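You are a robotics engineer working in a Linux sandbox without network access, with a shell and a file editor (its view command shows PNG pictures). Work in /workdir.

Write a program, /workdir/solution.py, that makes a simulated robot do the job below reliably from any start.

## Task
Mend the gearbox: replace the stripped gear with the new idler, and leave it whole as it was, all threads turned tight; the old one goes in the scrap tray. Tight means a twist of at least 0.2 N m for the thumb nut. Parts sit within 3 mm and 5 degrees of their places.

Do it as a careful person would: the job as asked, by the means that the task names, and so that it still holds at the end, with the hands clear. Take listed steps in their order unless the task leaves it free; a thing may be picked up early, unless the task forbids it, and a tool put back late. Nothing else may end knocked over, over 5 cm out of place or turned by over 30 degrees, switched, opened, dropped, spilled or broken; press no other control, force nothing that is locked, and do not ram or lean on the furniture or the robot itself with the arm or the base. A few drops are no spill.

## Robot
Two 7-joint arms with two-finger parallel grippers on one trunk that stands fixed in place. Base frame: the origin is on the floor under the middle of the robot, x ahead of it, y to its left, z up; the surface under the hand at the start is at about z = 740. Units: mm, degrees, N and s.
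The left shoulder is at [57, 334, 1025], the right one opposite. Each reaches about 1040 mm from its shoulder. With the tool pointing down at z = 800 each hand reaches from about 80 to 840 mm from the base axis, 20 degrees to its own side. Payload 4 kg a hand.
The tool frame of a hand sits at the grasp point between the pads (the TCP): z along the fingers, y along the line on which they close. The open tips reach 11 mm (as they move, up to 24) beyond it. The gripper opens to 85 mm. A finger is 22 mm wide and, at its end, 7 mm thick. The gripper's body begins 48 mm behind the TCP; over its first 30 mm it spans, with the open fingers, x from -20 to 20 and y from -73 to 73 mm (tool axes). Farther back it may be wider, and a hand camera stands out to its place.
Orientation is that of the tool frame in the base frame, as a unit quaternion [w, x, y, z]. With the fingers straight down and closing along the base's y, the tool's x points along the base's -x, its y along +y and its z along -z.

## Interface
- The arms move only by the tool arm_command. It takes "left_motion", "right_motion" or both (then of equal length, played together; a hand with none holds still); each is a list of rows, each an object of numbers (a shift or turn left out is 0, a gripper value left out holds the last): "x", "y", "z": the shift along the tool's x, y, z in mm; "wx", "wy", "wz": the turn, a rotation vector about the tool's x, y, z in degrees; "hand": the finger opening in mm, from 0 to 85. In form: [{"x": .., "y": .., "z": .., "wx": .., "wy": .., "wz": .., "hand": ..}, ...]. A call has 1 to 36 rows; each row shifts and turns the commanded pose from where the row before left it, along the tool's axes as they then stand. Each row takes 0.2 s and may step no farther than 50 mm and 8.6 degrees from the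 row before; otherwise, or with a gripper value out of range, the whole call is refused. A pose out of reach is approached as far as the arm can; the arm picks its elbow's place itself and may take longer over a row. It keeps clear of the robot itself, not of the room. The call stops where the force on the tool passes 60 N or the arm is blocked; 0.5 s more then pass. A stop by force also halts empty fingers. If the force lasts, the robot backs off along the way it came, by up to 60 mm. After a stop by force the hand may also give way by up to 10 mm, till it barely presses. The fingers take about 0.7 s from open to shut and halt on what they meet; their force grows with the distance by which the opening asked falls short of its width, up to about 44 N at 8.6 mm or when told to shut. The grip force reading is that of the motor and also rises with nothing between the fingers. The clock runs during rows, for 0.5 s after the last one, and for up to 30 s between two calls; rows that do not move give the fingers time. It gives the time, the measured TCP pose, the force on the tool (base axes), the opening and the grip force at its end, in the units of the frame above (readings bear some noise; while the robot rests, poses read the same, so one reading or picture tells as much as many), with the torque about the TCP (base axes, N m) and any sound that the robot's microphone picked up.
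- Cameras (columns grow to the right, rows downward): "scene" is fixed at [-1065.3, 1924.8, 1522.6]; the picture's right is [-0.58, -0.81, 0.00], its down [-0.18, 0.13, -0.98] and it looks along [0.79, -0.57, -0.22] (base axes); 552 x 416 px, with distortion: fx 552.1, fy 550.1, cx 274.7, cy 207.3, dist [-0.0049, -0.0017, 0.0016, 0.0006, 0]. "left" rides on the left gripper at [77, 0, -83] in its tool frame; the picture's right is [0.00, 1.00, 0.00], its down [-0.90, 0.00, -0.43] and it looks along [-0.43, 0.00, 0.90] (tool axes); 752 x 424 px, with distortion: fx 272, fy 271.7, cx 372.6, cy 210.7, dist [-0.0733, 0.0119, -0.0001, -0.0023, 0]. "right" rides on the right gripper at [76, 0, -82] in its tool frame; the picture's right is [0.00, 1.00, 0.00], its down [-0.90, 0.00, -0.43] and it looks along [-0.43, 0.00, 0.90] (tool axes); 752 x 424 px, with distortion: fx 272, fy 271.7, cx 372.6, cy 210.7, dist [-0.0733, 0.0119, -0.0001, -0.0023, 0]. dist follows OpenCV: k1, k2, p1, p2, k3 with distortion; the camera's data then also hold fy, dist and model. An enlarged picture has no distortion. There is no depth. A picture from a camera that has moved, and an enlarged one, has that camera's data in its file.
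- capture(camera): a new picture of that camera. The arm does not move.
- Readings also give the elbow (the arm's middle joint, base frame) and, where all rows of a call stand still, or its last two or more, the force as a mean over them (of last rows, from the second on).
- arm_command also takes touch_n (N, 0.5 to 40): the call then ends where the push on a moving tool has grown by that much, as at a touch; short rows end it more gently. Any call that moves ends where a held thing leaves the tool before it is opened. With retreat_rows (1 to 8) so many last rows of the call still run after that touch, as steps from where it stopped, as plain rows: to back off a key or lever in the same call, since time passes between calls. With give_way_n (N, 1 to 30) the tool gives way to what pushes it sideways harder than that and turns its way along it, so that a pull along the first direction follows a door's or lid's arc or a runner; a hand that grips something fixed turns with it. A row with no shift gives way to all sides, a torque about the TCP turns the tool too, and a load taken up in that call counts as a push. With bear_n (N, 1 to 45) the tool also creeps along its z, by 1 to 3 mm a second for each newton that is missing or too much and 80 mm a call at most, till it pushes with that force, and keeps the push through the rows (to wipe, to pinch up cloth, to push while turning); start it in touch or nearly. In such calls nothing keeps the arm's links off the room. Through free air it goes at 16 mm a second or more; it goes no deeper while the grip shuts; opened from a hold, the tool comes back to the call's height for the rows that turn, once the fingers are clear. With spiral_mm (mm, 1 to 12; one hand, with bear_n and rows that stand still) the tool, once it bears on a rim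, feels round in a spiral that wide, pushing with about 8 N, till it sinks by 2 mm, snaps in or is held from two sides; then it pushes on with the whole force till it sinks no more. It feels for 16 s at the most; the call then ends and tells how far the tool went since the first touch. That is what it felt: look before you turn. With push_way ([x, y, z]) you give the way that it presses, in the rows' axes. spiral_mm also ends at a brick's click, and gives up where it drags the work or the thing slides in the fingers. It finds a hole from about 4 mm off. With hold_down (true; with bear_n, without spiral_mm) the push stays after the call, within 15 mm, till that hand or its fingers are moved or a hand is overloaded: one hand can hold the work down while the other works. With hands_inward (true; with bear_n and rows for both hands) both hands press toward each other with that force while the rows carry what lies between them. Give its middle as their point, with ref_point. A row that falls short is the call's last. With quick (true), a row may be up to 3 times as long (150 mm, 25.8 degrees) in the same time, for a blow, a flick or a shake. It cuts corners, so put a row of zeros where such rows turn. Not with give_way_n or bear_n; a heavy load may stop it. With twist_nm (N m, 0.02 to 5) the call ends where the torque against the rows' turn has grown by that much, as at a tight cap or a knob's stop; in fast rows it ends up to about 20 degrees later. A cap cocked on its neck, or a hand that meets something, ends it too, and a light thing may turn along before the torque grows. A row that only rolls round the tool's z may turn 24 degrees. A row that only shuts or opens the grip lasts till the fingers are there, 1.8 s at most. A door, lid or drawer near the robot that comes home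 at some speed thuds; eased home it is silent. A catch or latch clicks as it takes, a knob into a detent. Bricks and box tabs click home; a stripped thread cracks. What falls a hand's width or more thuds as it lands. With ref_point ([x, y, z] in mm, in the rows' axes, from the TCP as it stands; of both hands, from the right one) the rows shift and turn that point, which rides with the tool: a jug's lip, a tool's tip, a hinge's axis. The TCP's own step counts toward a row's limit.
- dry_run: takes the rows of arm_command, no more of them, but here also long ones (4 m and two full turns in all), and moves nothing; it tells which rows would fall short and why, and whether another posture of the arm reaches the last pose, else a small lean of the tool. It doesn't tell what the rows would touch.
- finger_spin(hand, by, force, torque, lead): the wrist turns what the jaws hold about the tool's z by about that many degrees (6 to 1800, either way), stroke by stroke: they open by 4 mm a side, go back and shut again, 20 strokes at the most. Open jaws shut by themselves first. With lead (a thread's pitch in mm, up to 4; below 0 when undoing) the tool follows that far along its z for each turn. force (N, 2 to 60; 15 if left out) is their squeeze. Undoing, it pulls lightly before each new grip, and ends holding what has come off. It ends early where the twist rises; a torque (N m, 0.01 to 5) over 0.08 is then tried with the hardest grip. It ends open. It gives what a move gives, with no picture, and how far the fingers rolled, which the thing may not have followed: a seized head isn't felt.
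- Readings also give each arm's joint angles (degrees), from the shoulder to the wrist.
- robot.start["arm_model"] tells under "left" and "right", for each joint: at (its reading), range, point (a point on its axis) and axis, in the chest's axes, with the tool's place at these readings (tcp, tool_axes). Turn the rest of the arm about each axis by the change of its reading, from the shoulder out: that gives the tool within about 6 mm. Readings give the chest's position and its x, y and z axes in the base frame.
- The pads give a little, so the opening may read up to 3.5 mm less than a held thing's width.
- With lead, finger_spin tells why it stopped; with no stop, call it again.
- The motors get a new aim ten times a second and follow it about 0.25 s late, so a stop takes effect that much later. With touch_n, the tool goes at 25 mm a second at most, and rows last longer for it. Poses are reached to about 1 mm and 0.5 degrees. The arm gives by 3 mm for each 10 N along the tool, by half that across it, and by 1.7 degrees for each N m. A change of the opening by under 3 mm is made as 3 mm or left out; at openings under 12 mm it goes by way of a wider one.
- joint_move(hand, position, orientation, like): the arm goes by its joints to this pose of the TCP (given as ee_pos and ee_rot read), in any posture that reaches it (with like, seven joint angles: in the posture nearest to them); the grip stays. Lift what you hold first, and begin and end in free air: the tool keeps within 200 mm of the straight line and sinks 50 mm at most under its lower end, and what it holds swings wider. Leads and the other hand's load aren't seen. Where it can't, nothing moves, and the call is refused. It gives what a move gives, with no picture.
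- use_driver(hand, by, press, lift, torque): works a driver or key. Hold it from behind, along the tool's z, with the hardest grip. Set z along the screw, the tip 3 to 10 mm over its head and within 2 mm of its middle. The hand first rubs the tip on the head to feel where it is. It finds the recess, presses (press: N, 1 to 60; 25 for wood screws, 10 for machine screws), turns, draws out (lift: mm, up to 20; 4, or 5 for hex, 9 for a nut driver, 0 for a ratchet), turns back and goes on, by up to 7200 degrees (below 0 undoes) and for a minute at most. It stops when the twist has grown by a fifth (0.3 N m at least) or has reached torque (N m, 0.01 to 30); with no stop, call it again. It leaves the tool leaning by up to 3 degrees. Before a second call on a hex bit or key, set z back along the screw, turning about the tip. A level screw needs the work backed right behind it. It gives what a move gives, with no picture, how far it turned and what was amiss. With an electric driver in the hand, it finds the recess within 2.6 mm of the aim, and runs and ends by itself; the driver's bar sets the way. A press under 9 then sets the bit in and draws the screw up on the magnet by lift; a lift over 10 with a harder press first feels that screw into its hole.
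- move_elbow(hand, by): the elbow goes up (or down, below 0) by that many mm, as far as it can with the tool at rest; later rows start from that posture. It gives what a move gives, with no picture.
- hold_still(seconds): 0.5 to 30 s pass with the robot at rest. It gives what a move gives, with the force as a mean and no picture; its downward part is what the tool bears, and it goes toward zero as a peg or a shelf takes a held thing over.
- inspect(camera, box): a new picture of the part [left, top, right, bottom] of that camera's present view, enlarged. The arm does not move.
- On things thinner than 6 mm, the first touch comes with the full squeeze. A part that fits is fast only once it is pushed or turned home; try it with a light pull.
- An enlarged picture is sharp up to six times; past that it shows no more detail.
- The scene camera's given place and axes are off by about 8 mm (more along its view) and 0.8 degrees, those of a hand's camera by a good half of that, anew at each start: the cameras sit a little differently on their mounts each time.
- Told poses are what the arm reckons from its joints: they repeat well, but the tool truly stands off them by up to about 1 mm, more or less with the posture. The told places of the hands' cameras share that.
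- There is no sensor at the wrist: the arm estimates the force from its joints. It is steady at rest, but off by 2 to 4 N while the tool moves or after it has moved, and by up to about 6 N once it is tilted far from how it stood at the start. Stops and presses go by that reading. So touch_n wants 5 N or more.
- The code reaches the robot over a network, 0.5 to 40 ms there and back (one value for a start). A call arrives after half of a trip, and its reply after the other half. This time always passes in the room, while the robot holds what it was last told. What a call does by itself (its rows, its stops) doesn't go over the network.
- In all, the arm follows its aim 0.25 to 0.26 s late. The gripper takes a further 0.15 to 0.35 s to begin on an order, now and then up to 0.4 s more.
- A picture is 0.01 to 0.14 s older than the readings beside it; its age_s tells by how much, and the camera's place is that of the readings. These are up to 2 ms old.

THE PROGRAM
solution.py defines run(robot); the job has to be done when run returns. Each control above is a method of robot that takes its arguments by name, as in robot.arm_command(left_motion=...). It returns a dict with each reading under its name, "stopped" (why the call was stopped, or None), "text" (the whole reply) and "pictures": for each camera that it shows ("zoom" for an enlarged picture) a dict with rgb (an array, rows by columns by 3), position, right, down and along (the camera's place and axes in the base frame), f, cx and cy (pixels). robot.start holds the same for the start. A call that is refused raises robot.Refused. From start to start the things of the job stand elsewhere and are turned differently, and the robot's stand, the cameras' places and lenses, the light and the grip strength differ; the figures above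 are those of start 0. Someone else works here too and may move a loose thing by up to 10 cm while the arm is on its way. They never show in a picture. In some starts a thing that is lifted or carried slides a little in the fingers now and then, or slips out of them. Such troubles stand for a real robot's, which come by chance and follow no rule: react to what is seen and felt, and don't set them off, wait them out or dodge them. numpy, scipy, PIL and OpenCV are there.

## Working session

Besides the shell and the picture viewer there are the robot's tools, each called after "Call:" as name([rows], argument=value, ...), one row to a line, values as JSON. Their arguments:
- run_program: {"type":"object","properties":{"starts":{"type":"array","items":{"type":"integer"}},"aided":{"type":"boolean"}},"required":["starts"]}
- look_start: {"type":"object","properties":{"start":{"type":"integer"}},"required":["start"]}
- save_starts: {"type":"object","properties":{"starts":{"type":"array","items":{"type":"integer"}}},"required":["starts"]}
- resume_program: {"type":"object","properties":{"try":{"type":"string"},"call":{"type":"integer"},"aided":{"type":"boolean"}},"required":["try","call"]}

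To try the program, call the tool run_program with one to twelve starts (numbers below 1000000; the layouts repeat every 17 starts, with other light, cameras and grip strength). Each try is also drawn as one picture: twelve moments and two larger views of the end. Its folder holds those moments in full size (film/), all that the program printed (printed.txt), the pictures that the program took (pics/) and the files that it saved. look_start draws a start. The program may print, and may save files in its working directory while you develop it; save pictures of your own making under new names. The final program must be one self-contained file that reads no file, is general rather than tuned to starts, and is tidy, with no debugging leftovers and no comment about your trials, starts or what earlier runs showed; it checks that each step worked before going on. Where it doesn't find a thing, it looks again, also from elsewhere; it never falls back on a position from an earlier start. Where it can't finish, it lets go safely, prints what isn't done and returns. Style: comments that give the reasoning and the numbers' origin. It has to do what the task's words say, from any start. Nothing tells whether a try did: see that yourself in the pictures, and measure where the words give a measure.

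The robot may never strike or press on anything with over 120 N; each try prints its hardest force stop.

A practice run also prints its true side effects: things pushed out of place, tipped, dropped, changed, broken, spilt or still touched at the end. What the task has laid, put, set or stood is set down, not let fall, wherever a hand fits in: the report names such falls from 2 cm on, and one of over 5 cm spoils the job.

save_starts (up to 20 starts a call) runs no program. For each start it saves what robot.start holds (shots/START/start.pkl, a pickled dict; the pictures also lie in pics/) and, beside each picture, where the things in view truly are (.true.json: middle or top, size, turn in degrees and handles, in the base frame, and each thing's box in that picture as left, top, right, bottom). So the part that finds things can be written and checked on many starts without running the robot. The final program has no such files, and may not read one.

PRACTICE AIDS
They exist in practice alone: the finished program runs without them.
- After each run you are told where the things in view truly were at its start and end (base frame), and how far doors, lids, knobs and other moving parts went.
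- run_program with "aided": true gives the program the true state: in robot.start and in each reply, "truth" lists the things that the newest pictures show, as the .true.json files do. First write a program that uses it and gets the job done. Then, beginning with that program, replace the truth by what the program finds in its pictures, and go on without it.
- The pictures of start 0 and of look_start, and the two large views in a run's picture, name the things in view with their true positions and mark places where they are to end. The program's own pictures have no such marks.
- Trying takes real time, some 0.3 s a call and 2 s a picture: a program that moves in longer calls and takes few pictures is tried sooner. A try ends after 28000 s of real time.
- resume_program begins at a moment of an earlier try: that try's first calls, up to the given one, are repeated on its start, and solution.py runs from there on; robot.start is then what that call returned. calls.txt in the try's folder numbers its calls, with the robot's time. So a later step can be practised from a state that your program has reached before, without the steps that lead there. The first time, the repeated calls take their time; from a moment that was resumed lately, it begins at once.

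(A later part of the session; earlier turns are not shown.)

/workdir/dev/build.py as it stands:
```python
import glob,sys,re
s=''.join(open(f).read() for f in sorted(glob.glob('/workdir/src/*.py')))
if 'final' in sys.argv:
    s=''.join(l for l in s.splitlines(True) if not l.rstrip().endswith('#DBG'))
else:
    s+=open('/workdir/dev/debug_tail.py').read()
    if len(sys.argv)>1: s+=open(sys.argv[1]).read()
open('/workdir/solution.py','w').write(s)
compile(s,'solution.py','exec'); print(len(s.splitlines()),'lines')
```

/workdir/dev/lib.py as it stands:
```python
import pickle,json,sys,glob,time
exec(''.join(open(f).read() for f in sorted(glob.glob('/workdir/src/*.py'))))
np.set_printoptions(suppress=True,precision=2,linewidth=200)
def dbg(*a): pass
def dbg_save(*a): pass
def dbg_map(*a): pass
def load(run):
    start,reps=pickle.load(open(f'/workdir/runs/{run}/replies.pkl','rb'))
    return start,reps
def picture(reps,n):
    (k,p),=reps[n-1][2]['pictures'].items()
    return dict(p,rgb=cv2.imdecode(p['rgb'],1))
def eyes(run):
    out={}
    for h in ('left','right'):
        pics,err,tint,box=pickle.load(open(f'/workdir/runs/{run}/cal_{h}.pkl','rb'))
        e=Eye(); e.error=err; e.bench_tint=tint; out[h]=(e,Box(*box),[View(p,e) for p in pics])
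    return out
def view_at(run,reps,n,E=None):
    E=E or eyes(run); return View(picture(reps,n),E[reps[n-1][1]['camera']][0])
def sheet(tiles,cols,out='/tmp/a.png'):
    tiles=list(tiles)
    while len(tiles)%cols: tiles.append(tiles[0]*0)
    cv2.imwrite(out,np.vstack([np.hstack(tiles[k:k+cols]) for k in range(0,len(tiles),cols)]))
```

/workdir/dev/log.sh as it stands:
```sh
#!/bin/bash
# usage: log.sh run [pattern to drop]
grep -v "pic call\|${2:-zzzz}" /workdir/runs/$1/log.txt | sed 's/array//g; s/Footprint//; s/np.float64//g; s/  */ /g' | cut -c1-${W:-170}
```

View /tmp/a.png

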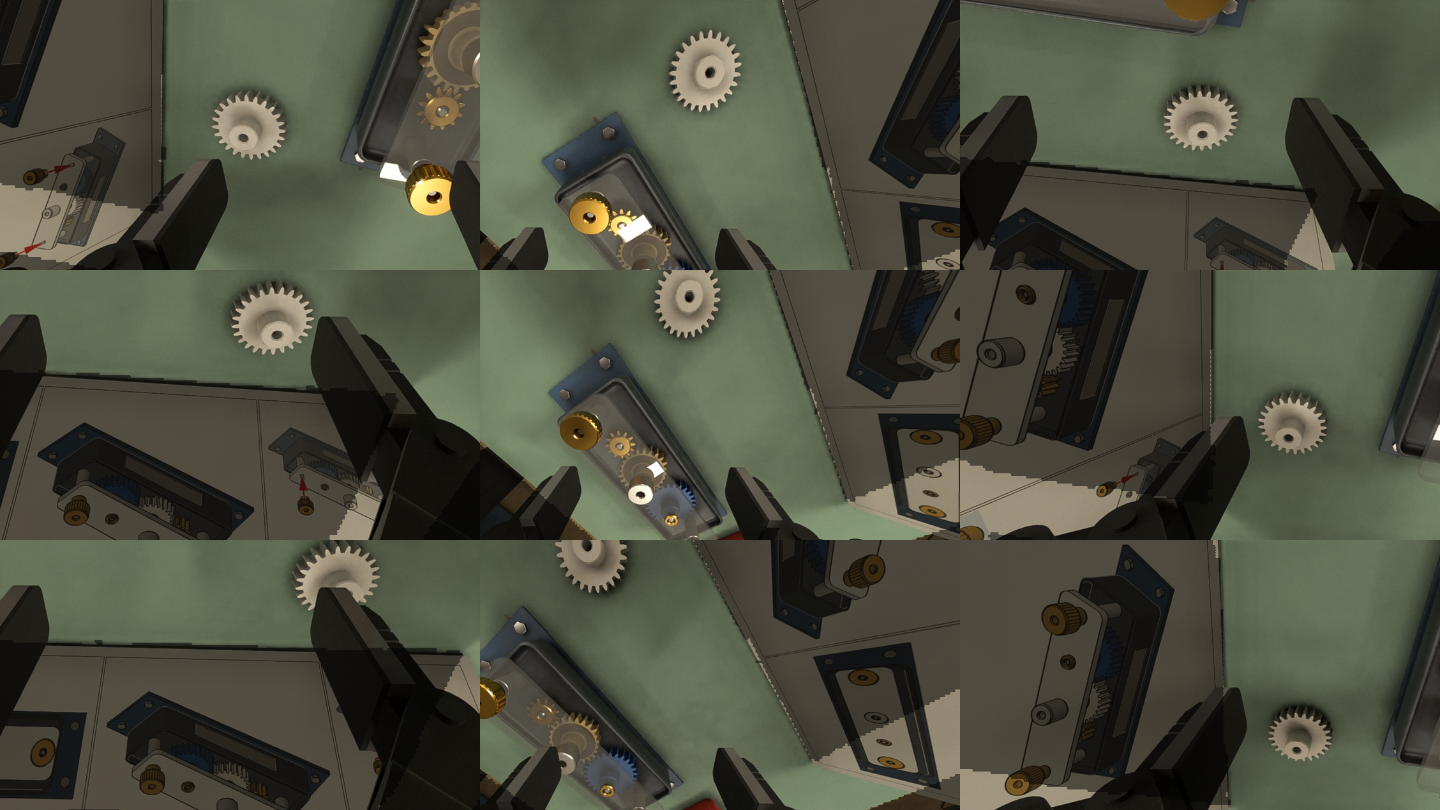

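```bash
cd /workdir && W=170 dev/log.sh 030_start1001 "stroke" | sed -n '/===== put the stripped/,/===== fit the new/p'; echo; W=170 dev/log.sh 030_start1008 "stroke\|travel\|face" | grep -B3 -A12 MISHAP | head -70
```

```text
 319 ===== put the stripped gear in the scrap tray
 323 travel right [629.02 -29.73 848. ] yaw 15 [0. 0. 0.] top 848 stretch 661 bend 71 [ 51. 82. 143.] off 0.5 
 323 examine stripped gear (([629.43, -29.69, 788.91]), ([ 0.41, 0.04, -2.35]), 'yaw 7.3', 'q 0.68')
 324 travel right [628.14 -30.02 848.08] yaw 15 [0. 0. 0.] top 848 stretch 660 bend 70 [ 51. 82. 143.] off 0.5 
 324 examine stripped gear (([629.25, -29.58, 788.9 ]), ([ 1.11, 0.43, -2.36]), 'yaw 7.3', 'q 0.69')
 330 close stripped gear [-0.06 0. 0.14] w 19.6 force 43.2 False
 337 travel right [380. -40. 822.26] yaw 15 [0. 0. 0.] top 861 stretch 450 bend 39 [ 52. 57. 106.] off 0.7 
 337 tray (middle=([376., -40., 740.]), yaw=96, half=(55.0, 45.0), height=25.0) 0.2897430956363678
 337 MISHAP the scrap tray is not to be seen
 340 travel right [ 420. -140. 811.51] yaw -75 [0. 0. 0.] top 812 stretch 423 bend 35 [36. 42. 43.] off 1.7 
 343 set down stripped gear [ 420. -140. 762.67] above 1.8 True
 351 travel right [ 607.43 -51.74 1040. ] yaw 7 [ 0. -0. 0.] top 848 stretch 698 bend 96 [ 47. 103. 143.] off 1.4 
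 354 travel right [ 622.33 -74.24 1040. ] yaw -85 [ 0. -0. 0.] top 848 stretch 701 bend 96 [ 36. 101. 57.] off 0.7 
 357 travel right [ 571.13 -36.46 1040. ] yaw -170 [ 0. -0. 0.] top 848 stretch 677 bend 91 [ 23. 93. -32.] off 0.7 
 357 tray (middle=([388., -40., 740.]), yaw=0, half=(55.0, 45.0), height=25.0) 0.9953578114509583
 360 travel right [ 419.55 -139.67 818.67] yaw -90 [0. 0. 0.] top 848 stretch 424 bend 36 [45. 48. 20.] off 1.0 
 360 examine stripped gear (([ 419.83, -140.71, 762.01]), ([ 0.28, -1.04, -0.66]), 'yaw 7.0', 'q 0.62')
 366 close stripped gear [ 0.78 0.03 -0.27] w 19.6 force 43.1 False
 369 travel right [388. -40. 822.26] yaw -90 [0. 0. 0.] top 812 stretch 455 bend 40 [43. 52. 10.] off 0.4 
 369 tray (middle=([396., -40., 740.]), yaw=174, half=(55.0, 45.0), height=25.0) 0.6593585014343262
 371 travel right [396. -40. 811.66] yaw -90 [0. 0. 0.] top 812 stretch 459 bend 39 [45. 50. 10.] off 0.6 
 374 set down stripped gear [396. -40. 768.26] above -1.9 True
 377 tray (middle=([392., -40., 740.]), yaw=0, half=(55.0, 45.0), height=25.0) 0.7687197923660278
 377 examine stripped gear (([396.32, -40.31, 765.77]), ([-0.2 , -0.63, -2.49]), 'yaw 7.0', 'q 0.69')
 377 ===== fit the new idler

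 67 nut rise 1.23 by size [-0.32 0.3 1.45] q 1.00
 163 pull 3.6
 167 call 65 ['stopped in row 10 (left hand): the held thing left the tool; the commanded pose is now the measured one']
 167 MISHAP the thumb nut slipped out of the fingers
 181 candidates thumb nut 1 [(0.89, ([620., 115.])), (0.66, ([620., 115.])), (0.37, ([ 632., -108.])), (0.28, ([ 632., -108.])), (0.03, ([ 988., -252.]))]
 191 sides [(176, 0.81, 0.34), (59, 0.62, 0.0)]
 191 LIE 0 thumb nut 1 [618. 115.5 749. ] slant 180 az -75 q 0.81 
 191 hold cost 14.5 right handle 0 to 90 lean 34 from yaw -195 [-0. 56. 0.] open 38.0 covered 7.3
 212 rescue thumb nut 1 [ 0.26 -0.46 -0.37] w 26.0
 226 set down thumb nut 1 [612. 148. 759.55] above -1.1 True
 249 sides [(90, 0.74, 0.0), (82, 0.64, 0.0)]
 249 LIE 1 thumb nut 1 [612.2 147.3 753. ] slant 90 az 31 q 0.74 
 249 hold cost 3.2 left handle 0 to 0 lean -56 from yaw 206 [ 15.9 -33.18 0. ] open 38.0 covered 7.9
 260 rescue thumb nut 1 [-0.28 -0.14 -0.65] w 26.0
 267 set down thumb nut 1 [660. 196. 759.01] above 0.9 True
 276 examine thumb nut 1 (([660.33, 196.39, 760. ]), ([0.04, 0.58, 0.99]), 'yaw 0.0', 'q 1.00')
--
 662 examine thumb nut 2 (([ 720.45, -126.9 , 761.12]), ([0.41, 0.26, 1.57]), 'yaw 0.0', 'q 1.00')
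 667 close thumb nut 2 [ 0.44 -0.18 -0.05] w 25.6 force 40.4 False
 669 call 264 ['stopped in row 6 (right hand): the held thing left the tool; the commanded pose is now the measured one']
 669 MISHAP the thumb nut slipped out of the fingers
 677 candidates thumb nut 2 [(0.91, ([ 718., -182.])), (0.69, ([ 715., -180.])), (0.37, ([632., -60.])), (0.32, ([632., -60.])), (-0.2, ([952., 250.]))]
 688 sides [(176, 0.92, 0.3), (56, 0.72, 0.0)]
 688 LIE 2 thumb nut 2 [ 720.5 -183.5 749.5] slant 180 az -165 q 0.92 
 688 hold cost 17.8 right handle 0 to 90 lean -56 from yaw -255 [ 0. -34. 0.] open 38.0 covered 4.2
 704 rescue thumb nut 2 [ 0.01 0.2 -0.48] w 25.6
 712 set down thumb nut 2 [ 552. -236. 759.55] above -0.8 True
 725 sides [(87, 0.76, 0.0), (98, 0.69, 0.0)]
 725 LIE 3 thumb nut 2 [ 551.1 -235.7 754. ] slant 90 az -73 q 0.76 
 725 hold cost 3.0 right handle 0 to 0 lean 34 from yaw -65 [17.62 54.53 0. ] open 38.0 covered 8.9
 736 rescue thumb nut 2 [ 0.17 0.23 -0.73] w 26.0
 745 set down thumb nut 2 [ 552. -248. 759.55] above -0.2 True
 750 examine thumb nut 2 (([ 551.72, -248.99, 760.03]), ([-0.47, -0.55, 0.48]), 'yaw 0.0', 'q 0.97')
```

```bash
cd /workdir && cp -r src dev/src_v7 && python3 dev/build.py final && awk 'length>120 {print FNR": "length}' solution.py; grep -n "dbg\|DBG\|truth\|traceback\|open(\|pickle" solution.py; grep -n -i "start [0-9]\|trial\|earlier run" solution.py; md5sum solution.py
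```

```text
2221 lines
413:        trial = Lie(pivot + frame[:, 2] * kind.pivot, frame, 0.0)
415:        shapes = trial.shapes(kind, PITCH_RADIUS)
418:        over = np.vstack(trial.shapes(kind))[:, 2].min() + offsets[:, 2] - bench
422:            best = Lie(trial.face + offsets[k], frame, float(score[k]))
bd03e8da5392df6ca399aa597ee838bd  solution.py
```

Call:
run_program(starts=[5000,5001,5002,5003,5004,5005,5006,5007,5008,5009,5010,5011])

```text
start 5000: the program ran to its end; ended at 749 s after 344 calls; force stops 0; side effects: none; picture: runs/037_start5000/film.png
truly, at the start (base frame, mm): output gear middle [630.0, 28.0, 778.0], turned -90.0 degrees; idler middle [545.0, 8.0, 751.0], turned -57.0 degrees; gearbox cover middle [630.0, 65.0, 799.0], turned -90.0 degrees; thumb nut middle [630.0, 149.0, 805.0], turned -90.0 degrees; thumb nut middle [630.0, -19.0, 805.0], turned -90.0 degrees; stripped gear middle [630.0, 79.0, 778.0], turned -83.0 degrees; steer scrap top [640.0, -155.0, 744.0], turned -90.0 degrees; scrap tray middle [640.0, -155.0, 752.0], turned -90.0 degrees; drive shoe middle [570.0, 435.0, 759.0], turned -90.0 degrees; sampler barrel middle [655.0, 405.0, 780.0], turned -90.0 degrees; leaflet middle [796.0, 142.0, 873.0], turned -87.0 degrees
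truly, at the end (base frame, mm): output gear middle [630.0, 28.0, 778.0], turned -90.0 degrees; idler middle [630.0, 79.0, 778.0], turned -52.0 degrees; gearbox cover middle [630.0, 65.0, 799.0], turned -90.0 degrees; thumb nut middle [630.0, 149.0, 805.0], turned -176.0 degrees; thumb nut middle [630.0, -19.0, 805.0], turned -78.0 degrees; stripped gear middle [636.0, -153.0, 755.0], turned -83.0 degrees; steer scrap top [640.0, -155.0, 744.0], turned -90.0 degrees; drive shoe middle [570.0, 435.0, 759.0], turned -90.0 degrees; sampler barrel middle [655.0, 405.0, 780.0], turned -90.0 degrees
Done: the new idler is in, the gearbox is closed and tight, the stripped gear is in the tray.

start 5001: the program ran to its end; ended at 898 s after 329 calls; force stops 0; side effects: none; picture: runs/037_start5001/film.png
truly, at the start (base frame, mm): output gear middle [680.0, 28.0, 778.0], turned -90.0 degrees; idler middle [584.0, 131.0, 751.0], turned -134.0 degrees; gearbox cover middle [680.0, 65.0, 799.0], turned -90.0 degrees; thumb nut middle [680.0, 149.0, 805.0], turned -90.0 degrees; thumb nut middle [680.0, -19.0, 805.0], turned -90.0 degrees; stripped gear middle [680.0, 79.0, 778.0], turned -83.0 degrees; steer scrap top [690.0, -155.0, 744.0], turned -90.0 degrees; scrap tray middle [690.0, -155.0, 752.0], turned -90.0 degrees; drive shoe middle [620.0, 435.0, 759.0], turned -90.0 degrees; sampler barrel middle [705.0, 405.0, 780.0], turned -90.0 degrees
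truly, at the end (base frame, mm): output gear middle [680.0, 28.0, 778.0], turned -90.0 degrees; idler middle [680.0, 79.0, 778.0], turned -128.0 degrees; gearbox cover middle [680.0, 65.0, 799.0], turned -90.0 degrees; thumb nut middle [680.0, 149.0, 805.0], turned 69.0 degrees; thumb nut middle [680.0, -19.0, 805.0], turned 123.0 degrees; stripped gear middle [688.0, -153.0, 755.0], turned -97.0 degrees; steer scrap top [690.0, -155.0, 744.0], turned -90.0 degrees; drive shoe middle [620.0, 435.0, 759.0], turned -90.0 degrees; sampler barrel middle [705.0, 405.0, 780.0], turned -90.0 degrees
Trying again: the thumb nut slipped out of the fingers.
Trying again: the thumb nut slipped out of the fingers.
Done: the new idler is in, the gearbox is closed and tight, the stripped gear is in the tray.

start 5002: the program ran to its end; ended at 762 s after 282 calls; force stops 0; side effects: none; picture: runs/037_start5002/film.png
truly, at the start (base frame, mm): output gear middle [680.0, 28.0, 778.0], turned -90.0 degrees; idler middle [598.0, 110.0, 751.0], turned 61.0 degrees; gearbox cover middle [680.0, 65.0, 799.0], turned -90.0 degrees; thumb nut middle [680.0, 149.0, 805.0], turned -90.0 degrees; thumb nut middle [680.0, -19.0, 805.0], turned -90.0 degrees; stripped gear middle [680.0, 78.0, 778.0], turned -83.0 degrees; steer scrap top [690.0, -155.0, 744.0], turned -90.0 degrees; drive shoe middle [620.0, 435.0, 759.0], turned -90.0 degrees; sampler barrel middle [705.0, 405.0, 780.0], turned -90.0 degrees; scrap tray middle [690.0, -155.0, 752.0], turned -90.0 degrees
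truly, at the end (base frame, mm): output gear middle [680.0, 28.0, 778.0], turned -90.0 degrees; idler middle [680.0, 78.0, 778.0], turned 68.0 degrees; gearbox cover middle [680.0, 65.0, 799.0], turned -90.0 degrees; thumb nut middle [680.0, 149.0, 805.0], turned 134.0 degrees; thumb nut middle [680.0, -19.0, 805.0], turned 38.0 degrees; stripped gear middle [689.0, -151.0, 755.0], turned -94.0 degrees; steer scrap top [690.0, -155.0, 744.0], turned -90.0 degrees; drive shoe middle [620.0, 435.0, 759.0], turned -90.0 degrees; sampler barrel middle [705.0, 405.0, 780.0], turned -90.0 degrees
Trying again: the thumb nut slipped out of the fingers.
Done: the new idler is in, the gearbox is closed and tight, the stripped gear is in the tray.

start 5003: the program ran to its end; ended at 715 s after 267 calls; force stops 0; side effects: none; picture: runs/037_start5003/film.png
truly, at the start (base frame, mm): output gear middle [630.0, -72.0, 778.0], turned -90.0 degrees; idler middle [725.0, -50.0, 751.0], turned 11.0 degrees; gearbox cover middle [630.0, -35.0, 799.0], turned -90.0 degrees; thumb nut middle [630.0, 49.0, 805.0], turned -90.0 degrees; thumb nut middle [630.0, -119.0, 805.0], turned -90.0 degrees; stripped gear middle [630.0, -22.0, 778.0], turned -83.0 degrees; steer scrap top [640.0, -255.0, 744.0], turned -90.0 degrees; drive shoe middle [570.0, 335.0, 759.0], turned -90.0 degrees; sampler barrel middle [655.0, 305.0, 780.0], turned -90.0 degrees; scrap tray middle [640.0, -255.0, 752.0], turned -90.0 degrees
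truly, at the end (base frame, mm): output gear middle [630.0, -72.0, 778.0], turned -90.0 degrees; idler middle [630.0, -22.0, 778.0], turned 6.0 degrees; gearbox cover middle [630.0, -35.0, 799.0], turned -90.0 degrees; thumb nut middle [630.0, 49.0, 805.0], turned -58.0 degrees; thumb nut middle [630.0, -119.0, 805.0], turned 105.0 degrees; stripped gear middle [635.0, -257.0, 755.0], turned -98.0 degrees; steer scrap top [640.0, -255.0, 744.0], turned -90.0 degrees; drive shoe middle [570.0, 335.0, 759.0], turned -90.0 degrees; sampler barrel middle [655.0, 305.0, 780.0], turned -90.0 degrees
Done: the new idler is in, the gearbox is closed and tight, the stripped gear is in the tray.

start 5004: the program ran to its end; ended at 888 s after 331 calls; force stops 0; side effects: none; picture: runs/037_start5004/film.png
truly, at the start (base frame, mm): output gear middle [630.0, 28.0, 778.0], turned -90.0 degrees; idler middle [537.0, 92.0, 751.0], turned -56.0 degrees; gearbox cover middle [630.0, 65.0, 799.0], turned -90.0 degrees; thumb nut middle [630.0, 149.0, 805.0], turned -90.0 degrees; thumb nut middle [630.0, -19.0, 805.0], turned -90.0 degrees; stripped gear middle [630.0, 79.0, 778.0], turned -83.0 degrees; steer scrap top [640.0, -155.0, 744.0], turned -90.0 degrees; scrap tray middle [640.0, -155.0, 752.0], turned -90.0 degrees; drive shoe middle [570.0, 435.0, 759.0], turned -90.0 degrees; sampler barrel middle [655.0, 405.0, 780.0], turned -90.0 degrees
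truly, at the end (base frame, mm): output gear middle [630.0, 28.0, 778.0], turned -90.0 degrees; idler middle [630.0, 78.0, 778.0], turned -52.0 degrees; gearbox cover middle [630.0, 65.0, 799.0], turned -90.0 degrees; thumb nut middle [630.0, 149.0, 805.0], turned 125.0 degrees; thumb nut middle [630.0, -19.0, 805.0], turned -115.0 degrees; stripped gear middle [638.0, -156.0, 755.0], turned -83.0 degrees; steer scrap top [640.0, -155.0, 744.0], turned -90.0 degrees; drive shoe middle [570.0, 435.0, 759.0], turned -90.0 degrees; sampler barrel middle [655.0, 405.0, 780.0], turned -90.0 degrees
Trying again: the thumb nut slipped out of the fingers.
Trying again: the thumb nut slipped out of the fingers.
Done: the new idler is in, the gearbox is closed and tight, the stripped gear is in the tray.

start 5005: the program ran to its end; ended at 718 s after 269 calls; force stops 0; side effects: none; picture: runs/037_start5005/film.png
truly, at the start (base frame, mm): output gear middle [630.0, -122.0, 778.0], turned -90.0 degrees; idler middle [542.0, -159.0, 751.0], turned 67.0 degrees; gearbox cover middle [630.0, -85.0, 799.0], turned -90.0 degrees; thumb nut middle [630.0, -1.0, 805.0], turned -90.0 degrees; thumb nut middle [630.0, -169.0, 805.0], turned -90.0 degrees; stripped gear middle [630.0, -72.0, 778.0], turned -83.0 degrees; steer scrap top [730.0, -25.0, 744.0], turned -73.0 degrees; drive shoe middle [570.0, 285.0, 759.0], turned -90.0 degrees; sampler barrel middle [655.0, 255.0, 780.0], turned -90.0 degrees
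truly, at the end (base frame, mm): output gear middle [630.0, -122.0, 778.0], turned -90.0 degrees; idler middle [630.0, -72.0, 778.0], turned 67.0 degrees; gearbox cover middle [630.0, -86.0, 799.0], turned -90.0 degrees; thumb nut middle [630.0, -1.0, 805.0], turned 19.0 degrees; thumb nut middle [630.0, -169.0, 805.0], turned 110.0 degrees; stripped gear middle [732.0, -28.0, 755.0], turned -66.0 degrees; steer scrap top [730.0, -25.0, 744.0], turned -73.0 degrees; drive shoe middle [570.0, 285.0, 759.0], turned -90.0 degrees; sampler barrel middle [655.0, 255.0, 780.0], turned -90.0 degrees
Done: the new idler is in, the gearbox is closed and tight, the stripped gear is in the tray.

start 5006: the program ran to its end; ended at 734 s after 276 calls; force stops 0; side effects: none; picture: runs/037_start5006/film.png
truly, at the start (base frame, mm): output gear middle [578.0, 70.0, 778.0], turned -180.0 degrees; idler middle [837.0, 10.0, 751.0], turned 63.0 degrees; gearbox cover middle [615.0, 70.0, 799.0], turned -180.0 degrees; thumb nut middle [699.0, 70.0, 805.0], turned -180.0 degrees; thumb nut middle [531.0, 70.0, 805.0], turned -180.0 degrees; stripped gear middle [628.0, 70.0, 778.0], turned -172.0 degrees; steer scrap top [611.0, -28.0, 744.0], turned -167.0 degrees; leaflet middle [624.0, -259.0, 873.0], turned 178.0 degrees; scrap tray middle [611.0, -28.0, 752.0], turned -167.0 degrees
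truly, at the end (base frame, mm): output gear middle [578.0, 70.0, 778.0], turned -180.0 degrees; idler middle [629.0, 70.0, 778.0], turned -7.0 degrees; gearbox cover middle [615.0, 70.0, 799.0], turned 180.0 degrees; thumb nut middle [699.0, 70.0, 805.0], turned -178.0 degrees; thumb nut middle [531.0, 70.0, 805.0], turned -158.0 degrees; stripped gear middle [596.0, -29.0, 755.0], turned -171.0 degrees; steer scrap top [611.0, -28.0, 744.0], turned -167.0 degrees; leaflet middle [624.0, -259.0, 873.0], turned 178.0 degrees
Done: the new idler is in, the gearbox is closed and tight, the stripped gear is in the tray.

start 5007: the program ran to its end; ended at 717 s after 268 calls; force stops 0; side effects: none; picture: runs/037_start5007/film.png
truly, at the start (base frame, mm): output gear middle [630.0, -122.0, 778.0], turned -90.0 degrees; idler middle [741.0, 28.0, 751.0], turned -137.0 degrees; gearbox cover middle [630.0, -85.0, 799.0], turned -90.0 degrees; thumb nut middle [630.0, -1.0, 805.0], turned -90.0 degrees; thumb nut middle [630.0, -169.0, 805.0], turned -90.0 degrees; stripped gear middle [630.0, -72.0, 778.0], turned -83.0 degrees; steer scrap top [640.0, -305.0, 744.0], turned -90.0 degrees; scrap tray middle [640.0, -305.0, 752.0], turned -90.0 degrees; drive shoe middle [570.0, 285.0, 759.0], turned -90.0 degrees; sampler barrel middle [655.0, 255.0, 780.0], turned -90.0 degrees
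truly, at the end (base frame, mm): output gear middle [630.0, -122.0, 778.0], turned -90.0 degrees; idler middle [630.0, -72.0, 778.0], turned -143.0 degrees; gearbox cover middle [630.0, -85.0, 799.0], turned -90.0 degrees; thumb nut middle [630.0, -1.0, 805.0], turned 122.0 degrees; thumb nut middle [630.0, -169.0, 805.0], turned 112.0 degrees; stripped gear middle [641.0, -308.0, 755.0], turned -78.0 degrees; steer scrap top [640.0, -305.0, 744.0], turned -90.0 degrees; drive shoe middle [570.0, 285.0, 759.0], turned -90.0 degrees; scrap tray middle [640.0, -305.0, 752.0], turned -90.0 degrees; sampler barrel middle [655.0, 255.0, 780.0], turned -90.0 degrees
Done: the new idler is in, the gearbox is closed and tight, the stripped gear is in the tray.

start 5008: the program ran to its end; ended at 701 s after 260 calls; force stops 0; side effects: none; picture: runs/037_start5008/film.png
truly, at the start (base frame, mm): output gear middle [680.0, 78.0, 778.0], turned -90.0 degrees; idler middle [766.0, 289.0, 751.0], turned 171.0 degrees; gearbox cover middle [680.0, 115.0, 799.0], turned -90.0 degrees; thumb nut middle [680.0, 199.0, 805.0], turned -90.0 degrees; thumb nut middle [680.0, 31.0, 805.0], turned -90.0 degrees; stripped gear middle [680.0, 128.0, 778.0], turned -83.0 degrees; steer scrap top [690.0, -105.0, 744.0], turned -90.0 degrees; scrap tray middle [690.0, -105.0, 752.0], turned -90.0 degrees
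truly, at the end (base frame, mm): output gear middle [680.0, 78.0, 778.0], turned -90.0 degrees; idler middle [680.0, 128.0, 778.0], turned 172.0 degrees; gearbox cover middle [680.0, 115.0, 799.0], turned -90.0 degrees; thumb nut middle [680.0, 199.0, 805.0], turned -58.0 degrees; thumb nut middle [680.0, 31.0, 805.0], turned -54.0 degrees; stripped gear middle [688.0, -108.0, 755.0], turned -113.0 degrees; steer scrap top [690.0, -105.0, 744.0], turned -90.0 degrees; drive shoe middle [620.0, 485.0, 759.0], turned -90.0 degrees; sampler barrel middle [705.0, 455.0, 780.0], turned -90.0 degrees
Done: the new idler is in, the gearbox is closed and tight, the stripped gear is in the tray.

start 5009: the program ran to its end; ended at 706 s after 264 calls; force stops 0; side effects: none; picture: runs/037_start5009/film.png
truly, at the start (base frame, mm): output gear middle [630.0, -72.0, 778.0], turned -90.0 degrees; idler middle [659.0, 144.0, 751.0], turned -45.0 degrees; gearbox cover middle [630.0, -35.0, 799.0], turned -90.0 degrees; thumb nut middle [630.0, 49.0, 805.0], turned -90.0 degrees; thumb nut middle [630.0, -119.0, 805.0], turned -90.0 degrees; stripped gear middle [630.0, -22.0, 778.0], turned -83.0 degrees; steer scrap top [640.0, -255.0, 744.0], turned -90.0 degrees; sampler barrel middle [655.0, 305.0, 780.0], turned -90.0 degrees; drive shoe middle [570.0, 335.0, 759.0], turned -90.0 degrees; scrap tray middle [640.0, -255.0, 752.0], turned -90.0 degrees
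truly, at the end (base frame, mm): output gear middle [630.0, -72.0, 778.0], turned -90.0 degrees; idler middle [630.0, -22.0, 778.0], turned -54.0 degrees; gearbox cover middle [630.0, -35.0, 799.0], turned -90.0 degrees; thumb nut middle [630.0, 49.0, 805.0], turned -60.0 degrees; thumb nut middle [630.0, -119.0, 805.0], turned 113.0 degrees; stripped gear middle [636.0, -256.0, 755.0], turned -98.0 degrees; steer scrap top [640.0, -255.0, 744.0], turned -90.0 degrees; drive shoe middle [570.0, 335.0, 759.0], turned -90.0 degrees; sampler barrel middle [655.0, 305.0, 780.0], turned -90.0 degrees
Done: the new idler is in, the gearbox is closed and tight, the stripped gear is in the tray.

start 5010: the program ran to its end; ended at 720 s after 266 calls; force stops 0; side effects: none; picture: runs/037_start5010/film.png
truly, at the start (base frame, mm): output gear middle [630.0, 28.0, 778.0], turned -90.0 degrees; idler middle [539.0, 32.0, 751.0], turned 149.0 degrees; gearbox cover middle [630.0, 65.0, 799.0], turned -90.0 degrees; thumb nut middle [630.0, 149.0, 805.0], turned -90.0 degrees; thumb nut middle [630.0, -19.0, 805.0], turned -90.0 degrees; stripped gear middle [630.0, 79.0, 778.0], turned -83.0 degrees; steer scrap top [640.0, -155.0, 744.0], turned -90.0 degrees; scrap tray middle [640.0, -155.0, 752.0], turned -90.0 degrees; drive shoe middle [570.0, 435.0, 759.0], turned -90.0 degrees; sampler barrel middle [655.0, 405.0, 780.0], turned -90.0 degrees
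truly, at the end (base frame, mm): output gear middle [630.0, 28.0, 778.0], turned -90.0 degrees; idler middle [630.0, 79.0, 778.0], turned 142.0 degrees; gearbox cover middle [630.0, 65.0, 799.0], turned -90.0 degrees; thumb nut middle [630.0, 149.0, 805.0], turned -52.0 degrees; thumb nut middle [630.0, -19.0, 805.0], turned 105.0 degrees; stripped gear middle [636.0, -152.0, 755.0], turned -83.0 degrees; steer scrap top [640.0, -155.0, 744.0], turned -90.0 degrees; drive shoe middle [570.0, 435.0, 759.0], turned -90.0 degrees; sampler barrel middle [655.0, 405.0, 780.0], turned -90.0 degrees
Done: the new idler is in, the gearbox is closed and tight, the stripped gear is in the tray.

start 5011: the program ran to its end; ended at 707 s after 285 calls; force stops 0; side effects: none; picture: runs/037_start5011/film.png
truly, at the start (base frame, mm): output gear middle [630.0, -22.0, 778.0], turned -90.0 degrees; idler middle [542.0, 124.0, 751.0], turned -163.0 degrees; gearbox cover middle [630.0, 15.0, 799.0], turned -90.0 degrees; thumb nut middle [630.0, 99.0, 805.0], turned -90.0 degrees; thumb nut middle [630.0, -69.0, 805.0], turned -90.0 degrees; stripped gear middle [630.0, 28.0, 778.0], turned -83.0 degrees; steer scrap top [640.0, -205.0, 744.0], turned -90.0 degrees; scrap tray middle [640.0, -205.0, 752.0], turned -90.0 degrees; drive shoe middle [570.0, 385.0, 759.0], turned -90.0 degrees; sampler barrel middle [655.0, 355.0, 780.0], turned -90.0 degrees
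truly, at the end (base frame, mm): output gear middle [630.0, -22.0, 778.0], turned -90.0 degrees; idler middle [630.0, 28.0, 778.0], turned -158.0 degrees; gearbox cover middle [630.0, 15.0, 799.0], turned -90.0 degrees; thumb nut middle [630.0, 99.0, 805.0], turned -47.0 degrees; thumb nut middle [630.0, -69.0, 805.0], turned -85.0 degrees; stripped gear middle [636.0, -204.0, 755.0], turned -98.0 degrees; steer scrap top [640.0, -205.0, 744.0], turned -90.0 degrees; drive shoe middle [570.0, 385.0, 759.0], turned -90.0 degrees; sampler barrel middle [655.0, 355.0, 780.0], turned -90.0 degrees
Done: the new idler is in, the gearbox is closed and tight, the stripped gear is in the tray.
```

```bash
cd /workdir && ls runs/037_start5001 runs/037_start5001/film; ls runs/037_start5001/pics | tail -8; tail -22 runs/037_start5001/calls.txt | cut -c1-200; for s in 0 1 2 3 4 5 6 7 8 9; do echo -n "100$s: "; python3 - <<E
import re
t=open('/workdir/runs/030_start100$s/log.txt').read()
out=[]
for part in re.split('===== ',t):
    if part.startswith('screw'):
        tq=[abs(float(l.split(']')[-1].split()[0])) for l in part.splitlines() if ' stroke ' in l]
        rise=re.findall(r'nut rise (\S+)',part)
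        out.append(('first',tq[:2],'last',tq[-3:],'rise',rise[-2:]))
print(out, re.findall(r'nut rise (\S+)',t)[:2])
E
done
```

```text
runs/037_start5001:
calls.txt
film
film.png
pics
printed.txt
solution.py

runs/037_start5001/film:
00_0s.png
01_33s.png
02_78s.png
03_100s.png
04_157s.png
05_201s.png
06_286s.png
07_360s.png
08_508s.png
09_631s.png
10_824s.png
11_898s.png
332_zoom.json
332_zoom.png
342_zoom.json
342_zoom.png
369_zoom.json
369_zoom.png
377_zoom.json
377_zoom.png
308 824.0 s arm_command
309 829.5 s arm_command
310 830.4 s arm_command
311 836.0 s arm_command
312 841.8 s arm_command
313 842.8 s arm_command
314 848.2 s arm_command
315 854.1 s arm_command
316 855.0 s arm_command
317 860.6 s arm_command
318 865.9 s arm_command
319 866.9 s arm_command
320 866.9 s inspect
321 872.5 s arm_command
322 877.9 s arm_command
323 878.8 s arm_command
324 884.5 s arm_command
325 889.9 s arm_command
326 890.8 s arm_command
327 890.8 s inspect
328 892.4 s arm_command
329 898.1 s arm_command
1000: [('first', [0.26, 0.3], 'last', [0.32, 0.02, 0.13], 'rise', ['0.99', '1.08']), ('first', [0.1, 0.08], 'last', [0.15, 0.23, 0.09], 'rise', ['0.45', '0.65'])] ['0.71', '1.05']
1001: [('first', [0.18, 0.0], 'last', [0.02, 0.26, 0.16], 'rise', ['0.77', '0.66']), ('first', [0.03, 0.05], 'last', [0.01, 0.13, 0.12], 'rise', ['0.75', '0.65'])] ['1.05', '0.98']
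1002: [('first', [0.06, 0.01], 'last', [0.25, 0.18, 0.1], 'rise', ['0.73', '0.65']), ('first', [0.01, 0.12], 'last', [0.0, 0.33, 0.22], 'rise', ['1.04', '0.73'])] ['0.49', '0.78']
1003: [('first', [0.11, 0.04], 'last', [0.01, 0.29, 0.04], 'rise', ['0.91', '0.64']), ('first', [0.01, 0.1], 'last', [0.08, 0.28, 0.16], 'rise', ['1.39', '1.32'])] ['0.87', '1.31']
1004: [('first', [0.11, 0.12], 'last', [0.13, 0.24, 0.19], 'rise', ['1.23', '1.09']), ('first', [0.04, 0.07], 'last', [0.14, 0.15, 0.16], 'rise', ['0.48', '0.33'])] ['1.02', '0.54']
1005: [('first', [0.24, 0.08], 'last', [0.27, 0.26, 0.2], 'rise', ['1.34', '1.33']), ('first', [0.24, 0.28], 'last', [0.19, 0.12, 0.11], 'rise', ['0.66', '0.82'])] ['1.07', '0.27']
1006: [('first', [0.01, 0.16], 'last', [0.07, 0.22, 0.16], 'rise', ['1.14', '0.74']), ('first', [0.11, 0.05], 'last', [0.17, 0.09, 0.31], 'rise', ['1.25', '0.68'])] ['0.77', '0.71']
1007: [('first', [0.04, 0.09], 'last', [0.25, 0.2, 0.26], 'rise', ['1.27', '1.37']), ('first', [0.09, 0.02], 'last', [0.0, 0.31, 0.32], 'rise', ['0.54', '0.37'])] ['0.86', '0.72']
1008: [('first', [0.06, 0.01], 'last', [0.03, 0.17, 0.38], 'rise', ['0.74', '0.59']), ('first', [0.09, 0.03], 'last', [0.03, 0.25, 0.29], 'rise', ['0.96', '0.89'])] ['1.23', '0.98']
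1009: [('first', [0.09, 0.08], 'last', [0.01, 0.33, 0.33], 'rise', ['1.13', '0.74']), ('first', [0.3, 0.22], 'last', [0.31, 0.56, 0.42], 'rise', ['1.39', '1.08'])] ['0.63', '0.98']
```

View /workdir/runs/037_start5001/film.png

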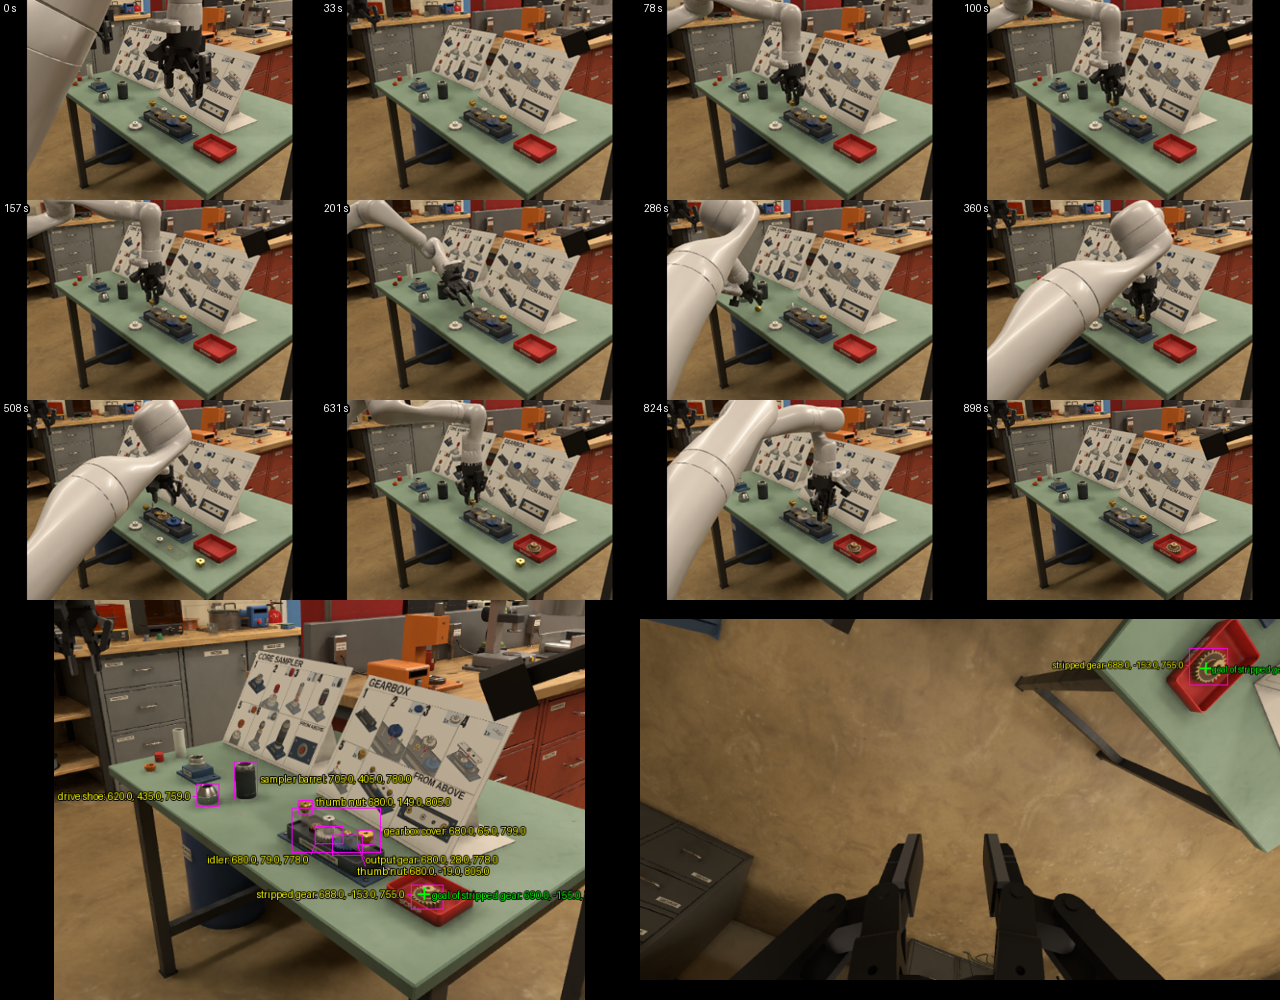

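```bash
cd /workdir && cat > /tmp/q1.py <<'E'
exec(open('/workdir/dev/lib.py').read())
import re
A=[];B=[]
for d in sorted(glob.glob('/workdir/runs/030_start100*')+glob.glob('/workdir/runs/025_start2*')):
    run=d.split('/')[-1]
    t=open(d+'/log.txt').read()
    for part in re.split('===== ',t):
        if part.startswith('screw'):
            L=[l for l in part.splitlines() if ' stroke ' in l]
            if len(L)<8: continue
            tq=np.array([float(l.split(']')[-1].split()[0]) for l in L])
            A.append(tq[:5].mean()); B.append(tq[-2:].mean())
            if run.startswith('030'): print(run,tq.round(2))
A,B=np.array(A),np.array(B); print(len(A),'free',A.mean().round(2),A.std().round(2),'slipping',B.mean().round(2),B.std().round(2),'diff',(B-A).mean().round(2),(B-A).std().round(2))
E
OMP_NUM_THREADS=1 python3 /tmp/q1.py; ls dev runs | tr '\n' ' ' | cut -c1-1500
```

```text
030_start1000 [-0.26 -0.3  -0.14 -0.27  0.   -0.1  -0.32 -0.02 -0.13]
030_start1000 [-0.1  -0.08 -0.18 -0.04  0.01 -0.06 -0.14  0.15  0.23  0.09]
030_start1001 [-0.18  0.   -0.04  0.06 -0.04 -0.12  0.02  0.26  0.16]
030_start1001 [-0.03 -0.05 -0.03 -0.01 -0.13 -0.08 -0.01  0.13  0.12]
030_start1002 [-0.06  0.01  0.01  0.02 -0.07 -0.06  0.1   0.25  0.18  0.1 ]
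030_start1002 [-0.01  0.12  0.09  0.02 -0.03  0.16  0.    0.33  0.22]
030_start1003 [0.11 0.04 0.06 0.03 0.04 0.1  0.01 0.29 0.04]
030_start1003 [-0.01  0.1   0.13  0.23  0.03  0.11  0.08  0.28  0.16]
030_start1004 [-0.11 -0.12 -0.06 -0.23 -0.14 -0.22 -0.13  0.24  0.19]
030_start1004 [ 0.04 -0.07 -0.07  0.01 -0.01 -0.1  -0.14  0.15  0.16]
030_start1005 [0.24 0.08 0.09 0.07 0.14 0.26 0.07 0.13 0.11 0.12 0.04 0.18 0.36 0.27 0.26 0.2 ]
030_start1005 [-0.24 -0.28 -0.07  0.05 -0.26 -0.1  -0.08 -0.1  -0.27 -0.33 -0.17 -0.08  0.14  0.19  0.12  0.11]
030_start1006 [ 0.01  0.16  0.08  0.03  0.02  0.02 -0.07  0.22  0.16]
030_start1006 [0.11 0.05 0.29 0.15 0.1  0.17 0.09 0.31]
030_start1007 [0.04 0.09 0.06 0.1  0.07 0.02 0.15 0.25 0.2  0.26]
030_start1007 [ 0.09 -0.02 -0.05 -0.01 -0.05 -0.15  0.    0.31  0.32]
030_start1008 [ 0.06  0.01  0.14  0.   -0.03  0.17  0.03  0.17  0.38]
030_start1008 [-0.09 -0.03 -0.16 -0.07  0.08 -0.03 -0.03  0.25  0.29]
030_start1009 [0.09 0.08 0.11 0.09 0.08 0.08 0.01 0.33 0.33]
030_start1009 [0.3  0.22 0.19 0.24 0.2  0.31 0.31 0.56 0.42]
40 free 0.02 0.1 slipping 0.22 0.1 diff 0.2 0.08
dev: build.py debug_tail.py drop_any.py drop_nut.py e1.py e2.py e3.py e4.py e5.py e6.py e7.py e8.py e9.py ed.py geo0.py geo1.py lib.py log.sh mont.py src_v1 src_v2 src_v3 src_v4 src_v5 src_v6 src_v7 survey_test.py t_bush.py t_coarse.py t_col.py t_col2.py t_lay.py t_model.py t_ring.py t_rise.py xlib.py  runs: 002_start0 003_start0 004_start0 005_start0 006_start0 006_start1 007_start0 008_start0 009_start0 010_start0 011_start0 011_start10 011_start15 011_start16 011_start2 011_start8 012_start0 012_start16 012_start2 012_start8 013_start1 013_start10 013_start15 013_start3 013_start5 013_start7 013_start8 013_start9 014_start11 014_start12 014_start13 014_start14 014_start17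 014_start18 014_start19 014_start20 014_start21 014_start22 014_start4 014_start6 016_start18 017_start18 017_start19 017_start20 017_start21 017_start22 017_start25 018_start18 018_start19 018_start20 018_start21 018_start22 018_start25 019_start18 019_start22 019_start25 019_start29 019_start32 020_start2 020_start3 020_start7 020_start8 021_start1 021_start18 021_start19 021_start20 021_start21 021_start23 021_start5 021_start7 022_start2 022_start3 022_start7 022_start8 023_start0 023_start10 023_start2 023_start8 024_start100 024_start104 024_start108 024_start110 024_start111 024_start117 025_start200 025_start201 025_start202 025_start203 025_start204 025_start205 025_start206 025_start207 025_start208 025_start209 025_start210 025_start211 026_start201 026_start203 027_start0 027_start14 027_start
```

```bash
cd /workdir && grep -l "twist_nm\|finger_spin" dev/e*.py runs/00*/solution.py runs/010*/solution.py; for r in 005_start0 006_start0 007_start0 008_start0 009_start0 010_start0; do echo "== $r"; grep -i "twist\|torque\|tq\|spin" runs/$r/printed.txt | cut -c1-220 | head -14; done
```

```text
dev/e2.py
dev/e3.py
dev/e4.py
dev/e8.py
dev/e9.py
runs/003_start0/solution.py
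runs/004_start0/solution.py
runs/005_start0/solution.py
runs/009_start0/solution.py
runs/010_start0/solution.py
== 005_start0
finger_spin{'hand': 'right', 'by': -720, 'lead': -1.0, 'force': 30}: t=530.4 p=[630.  -19.3 830.4] yaw=-102.9 z=[ 0.003 -0.    -1.   ] F=[-0.9, -3.1, -1.1] T=[0.48, 0.07, -0.13] w=38.4 g=0.2 J7=33.0 it turns too hard, or
== 006_start0
== 007_start0
== 008_start0
== 009_start0
turn: 476s p=[630.2 148.8 820. ] yaw=-178.3 F=[-0.8, -0.3, 0.1] Tz=-0.25 w=25.6 ['stopped in row 11 (left hand): the torque grew by the amount asked; the commanded pose is now the measured one']
left_wrist_torque: [-0.03, 0.03, -0.25]
right_wrist_torque: [0.35, -0.13, -0.07]
stopped in row 11 (left hand): the torque grew by the amount asked; the commanded pose is now the measured one
== 010_start0
finger_spin{'hand': 'left', 'by': 60, 'torque': 0.3, 'lead': 1.0, 'force': 30}: 564s p=[629.4 149.3 819.6] yaw=120.9 F=[-1.0, 0.7, 0.2] Tz=-0.02 w=38.4 ['fingers rolled: 1.0', 'strokes: 2', 'stopped: the twist at the wri
finger_spin{'hand': 'left', 'by': 60, 'torque': 0.6, 'lead': 1.0, 'force': 30}: 572s p=[630.  149.5 819.6] yaw=60.8 F=[-0.3, 0.1, 0.3] Tz=-0.04 w=38.4 ['fingers rolled: 60.0', 'strokes: 1']
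```

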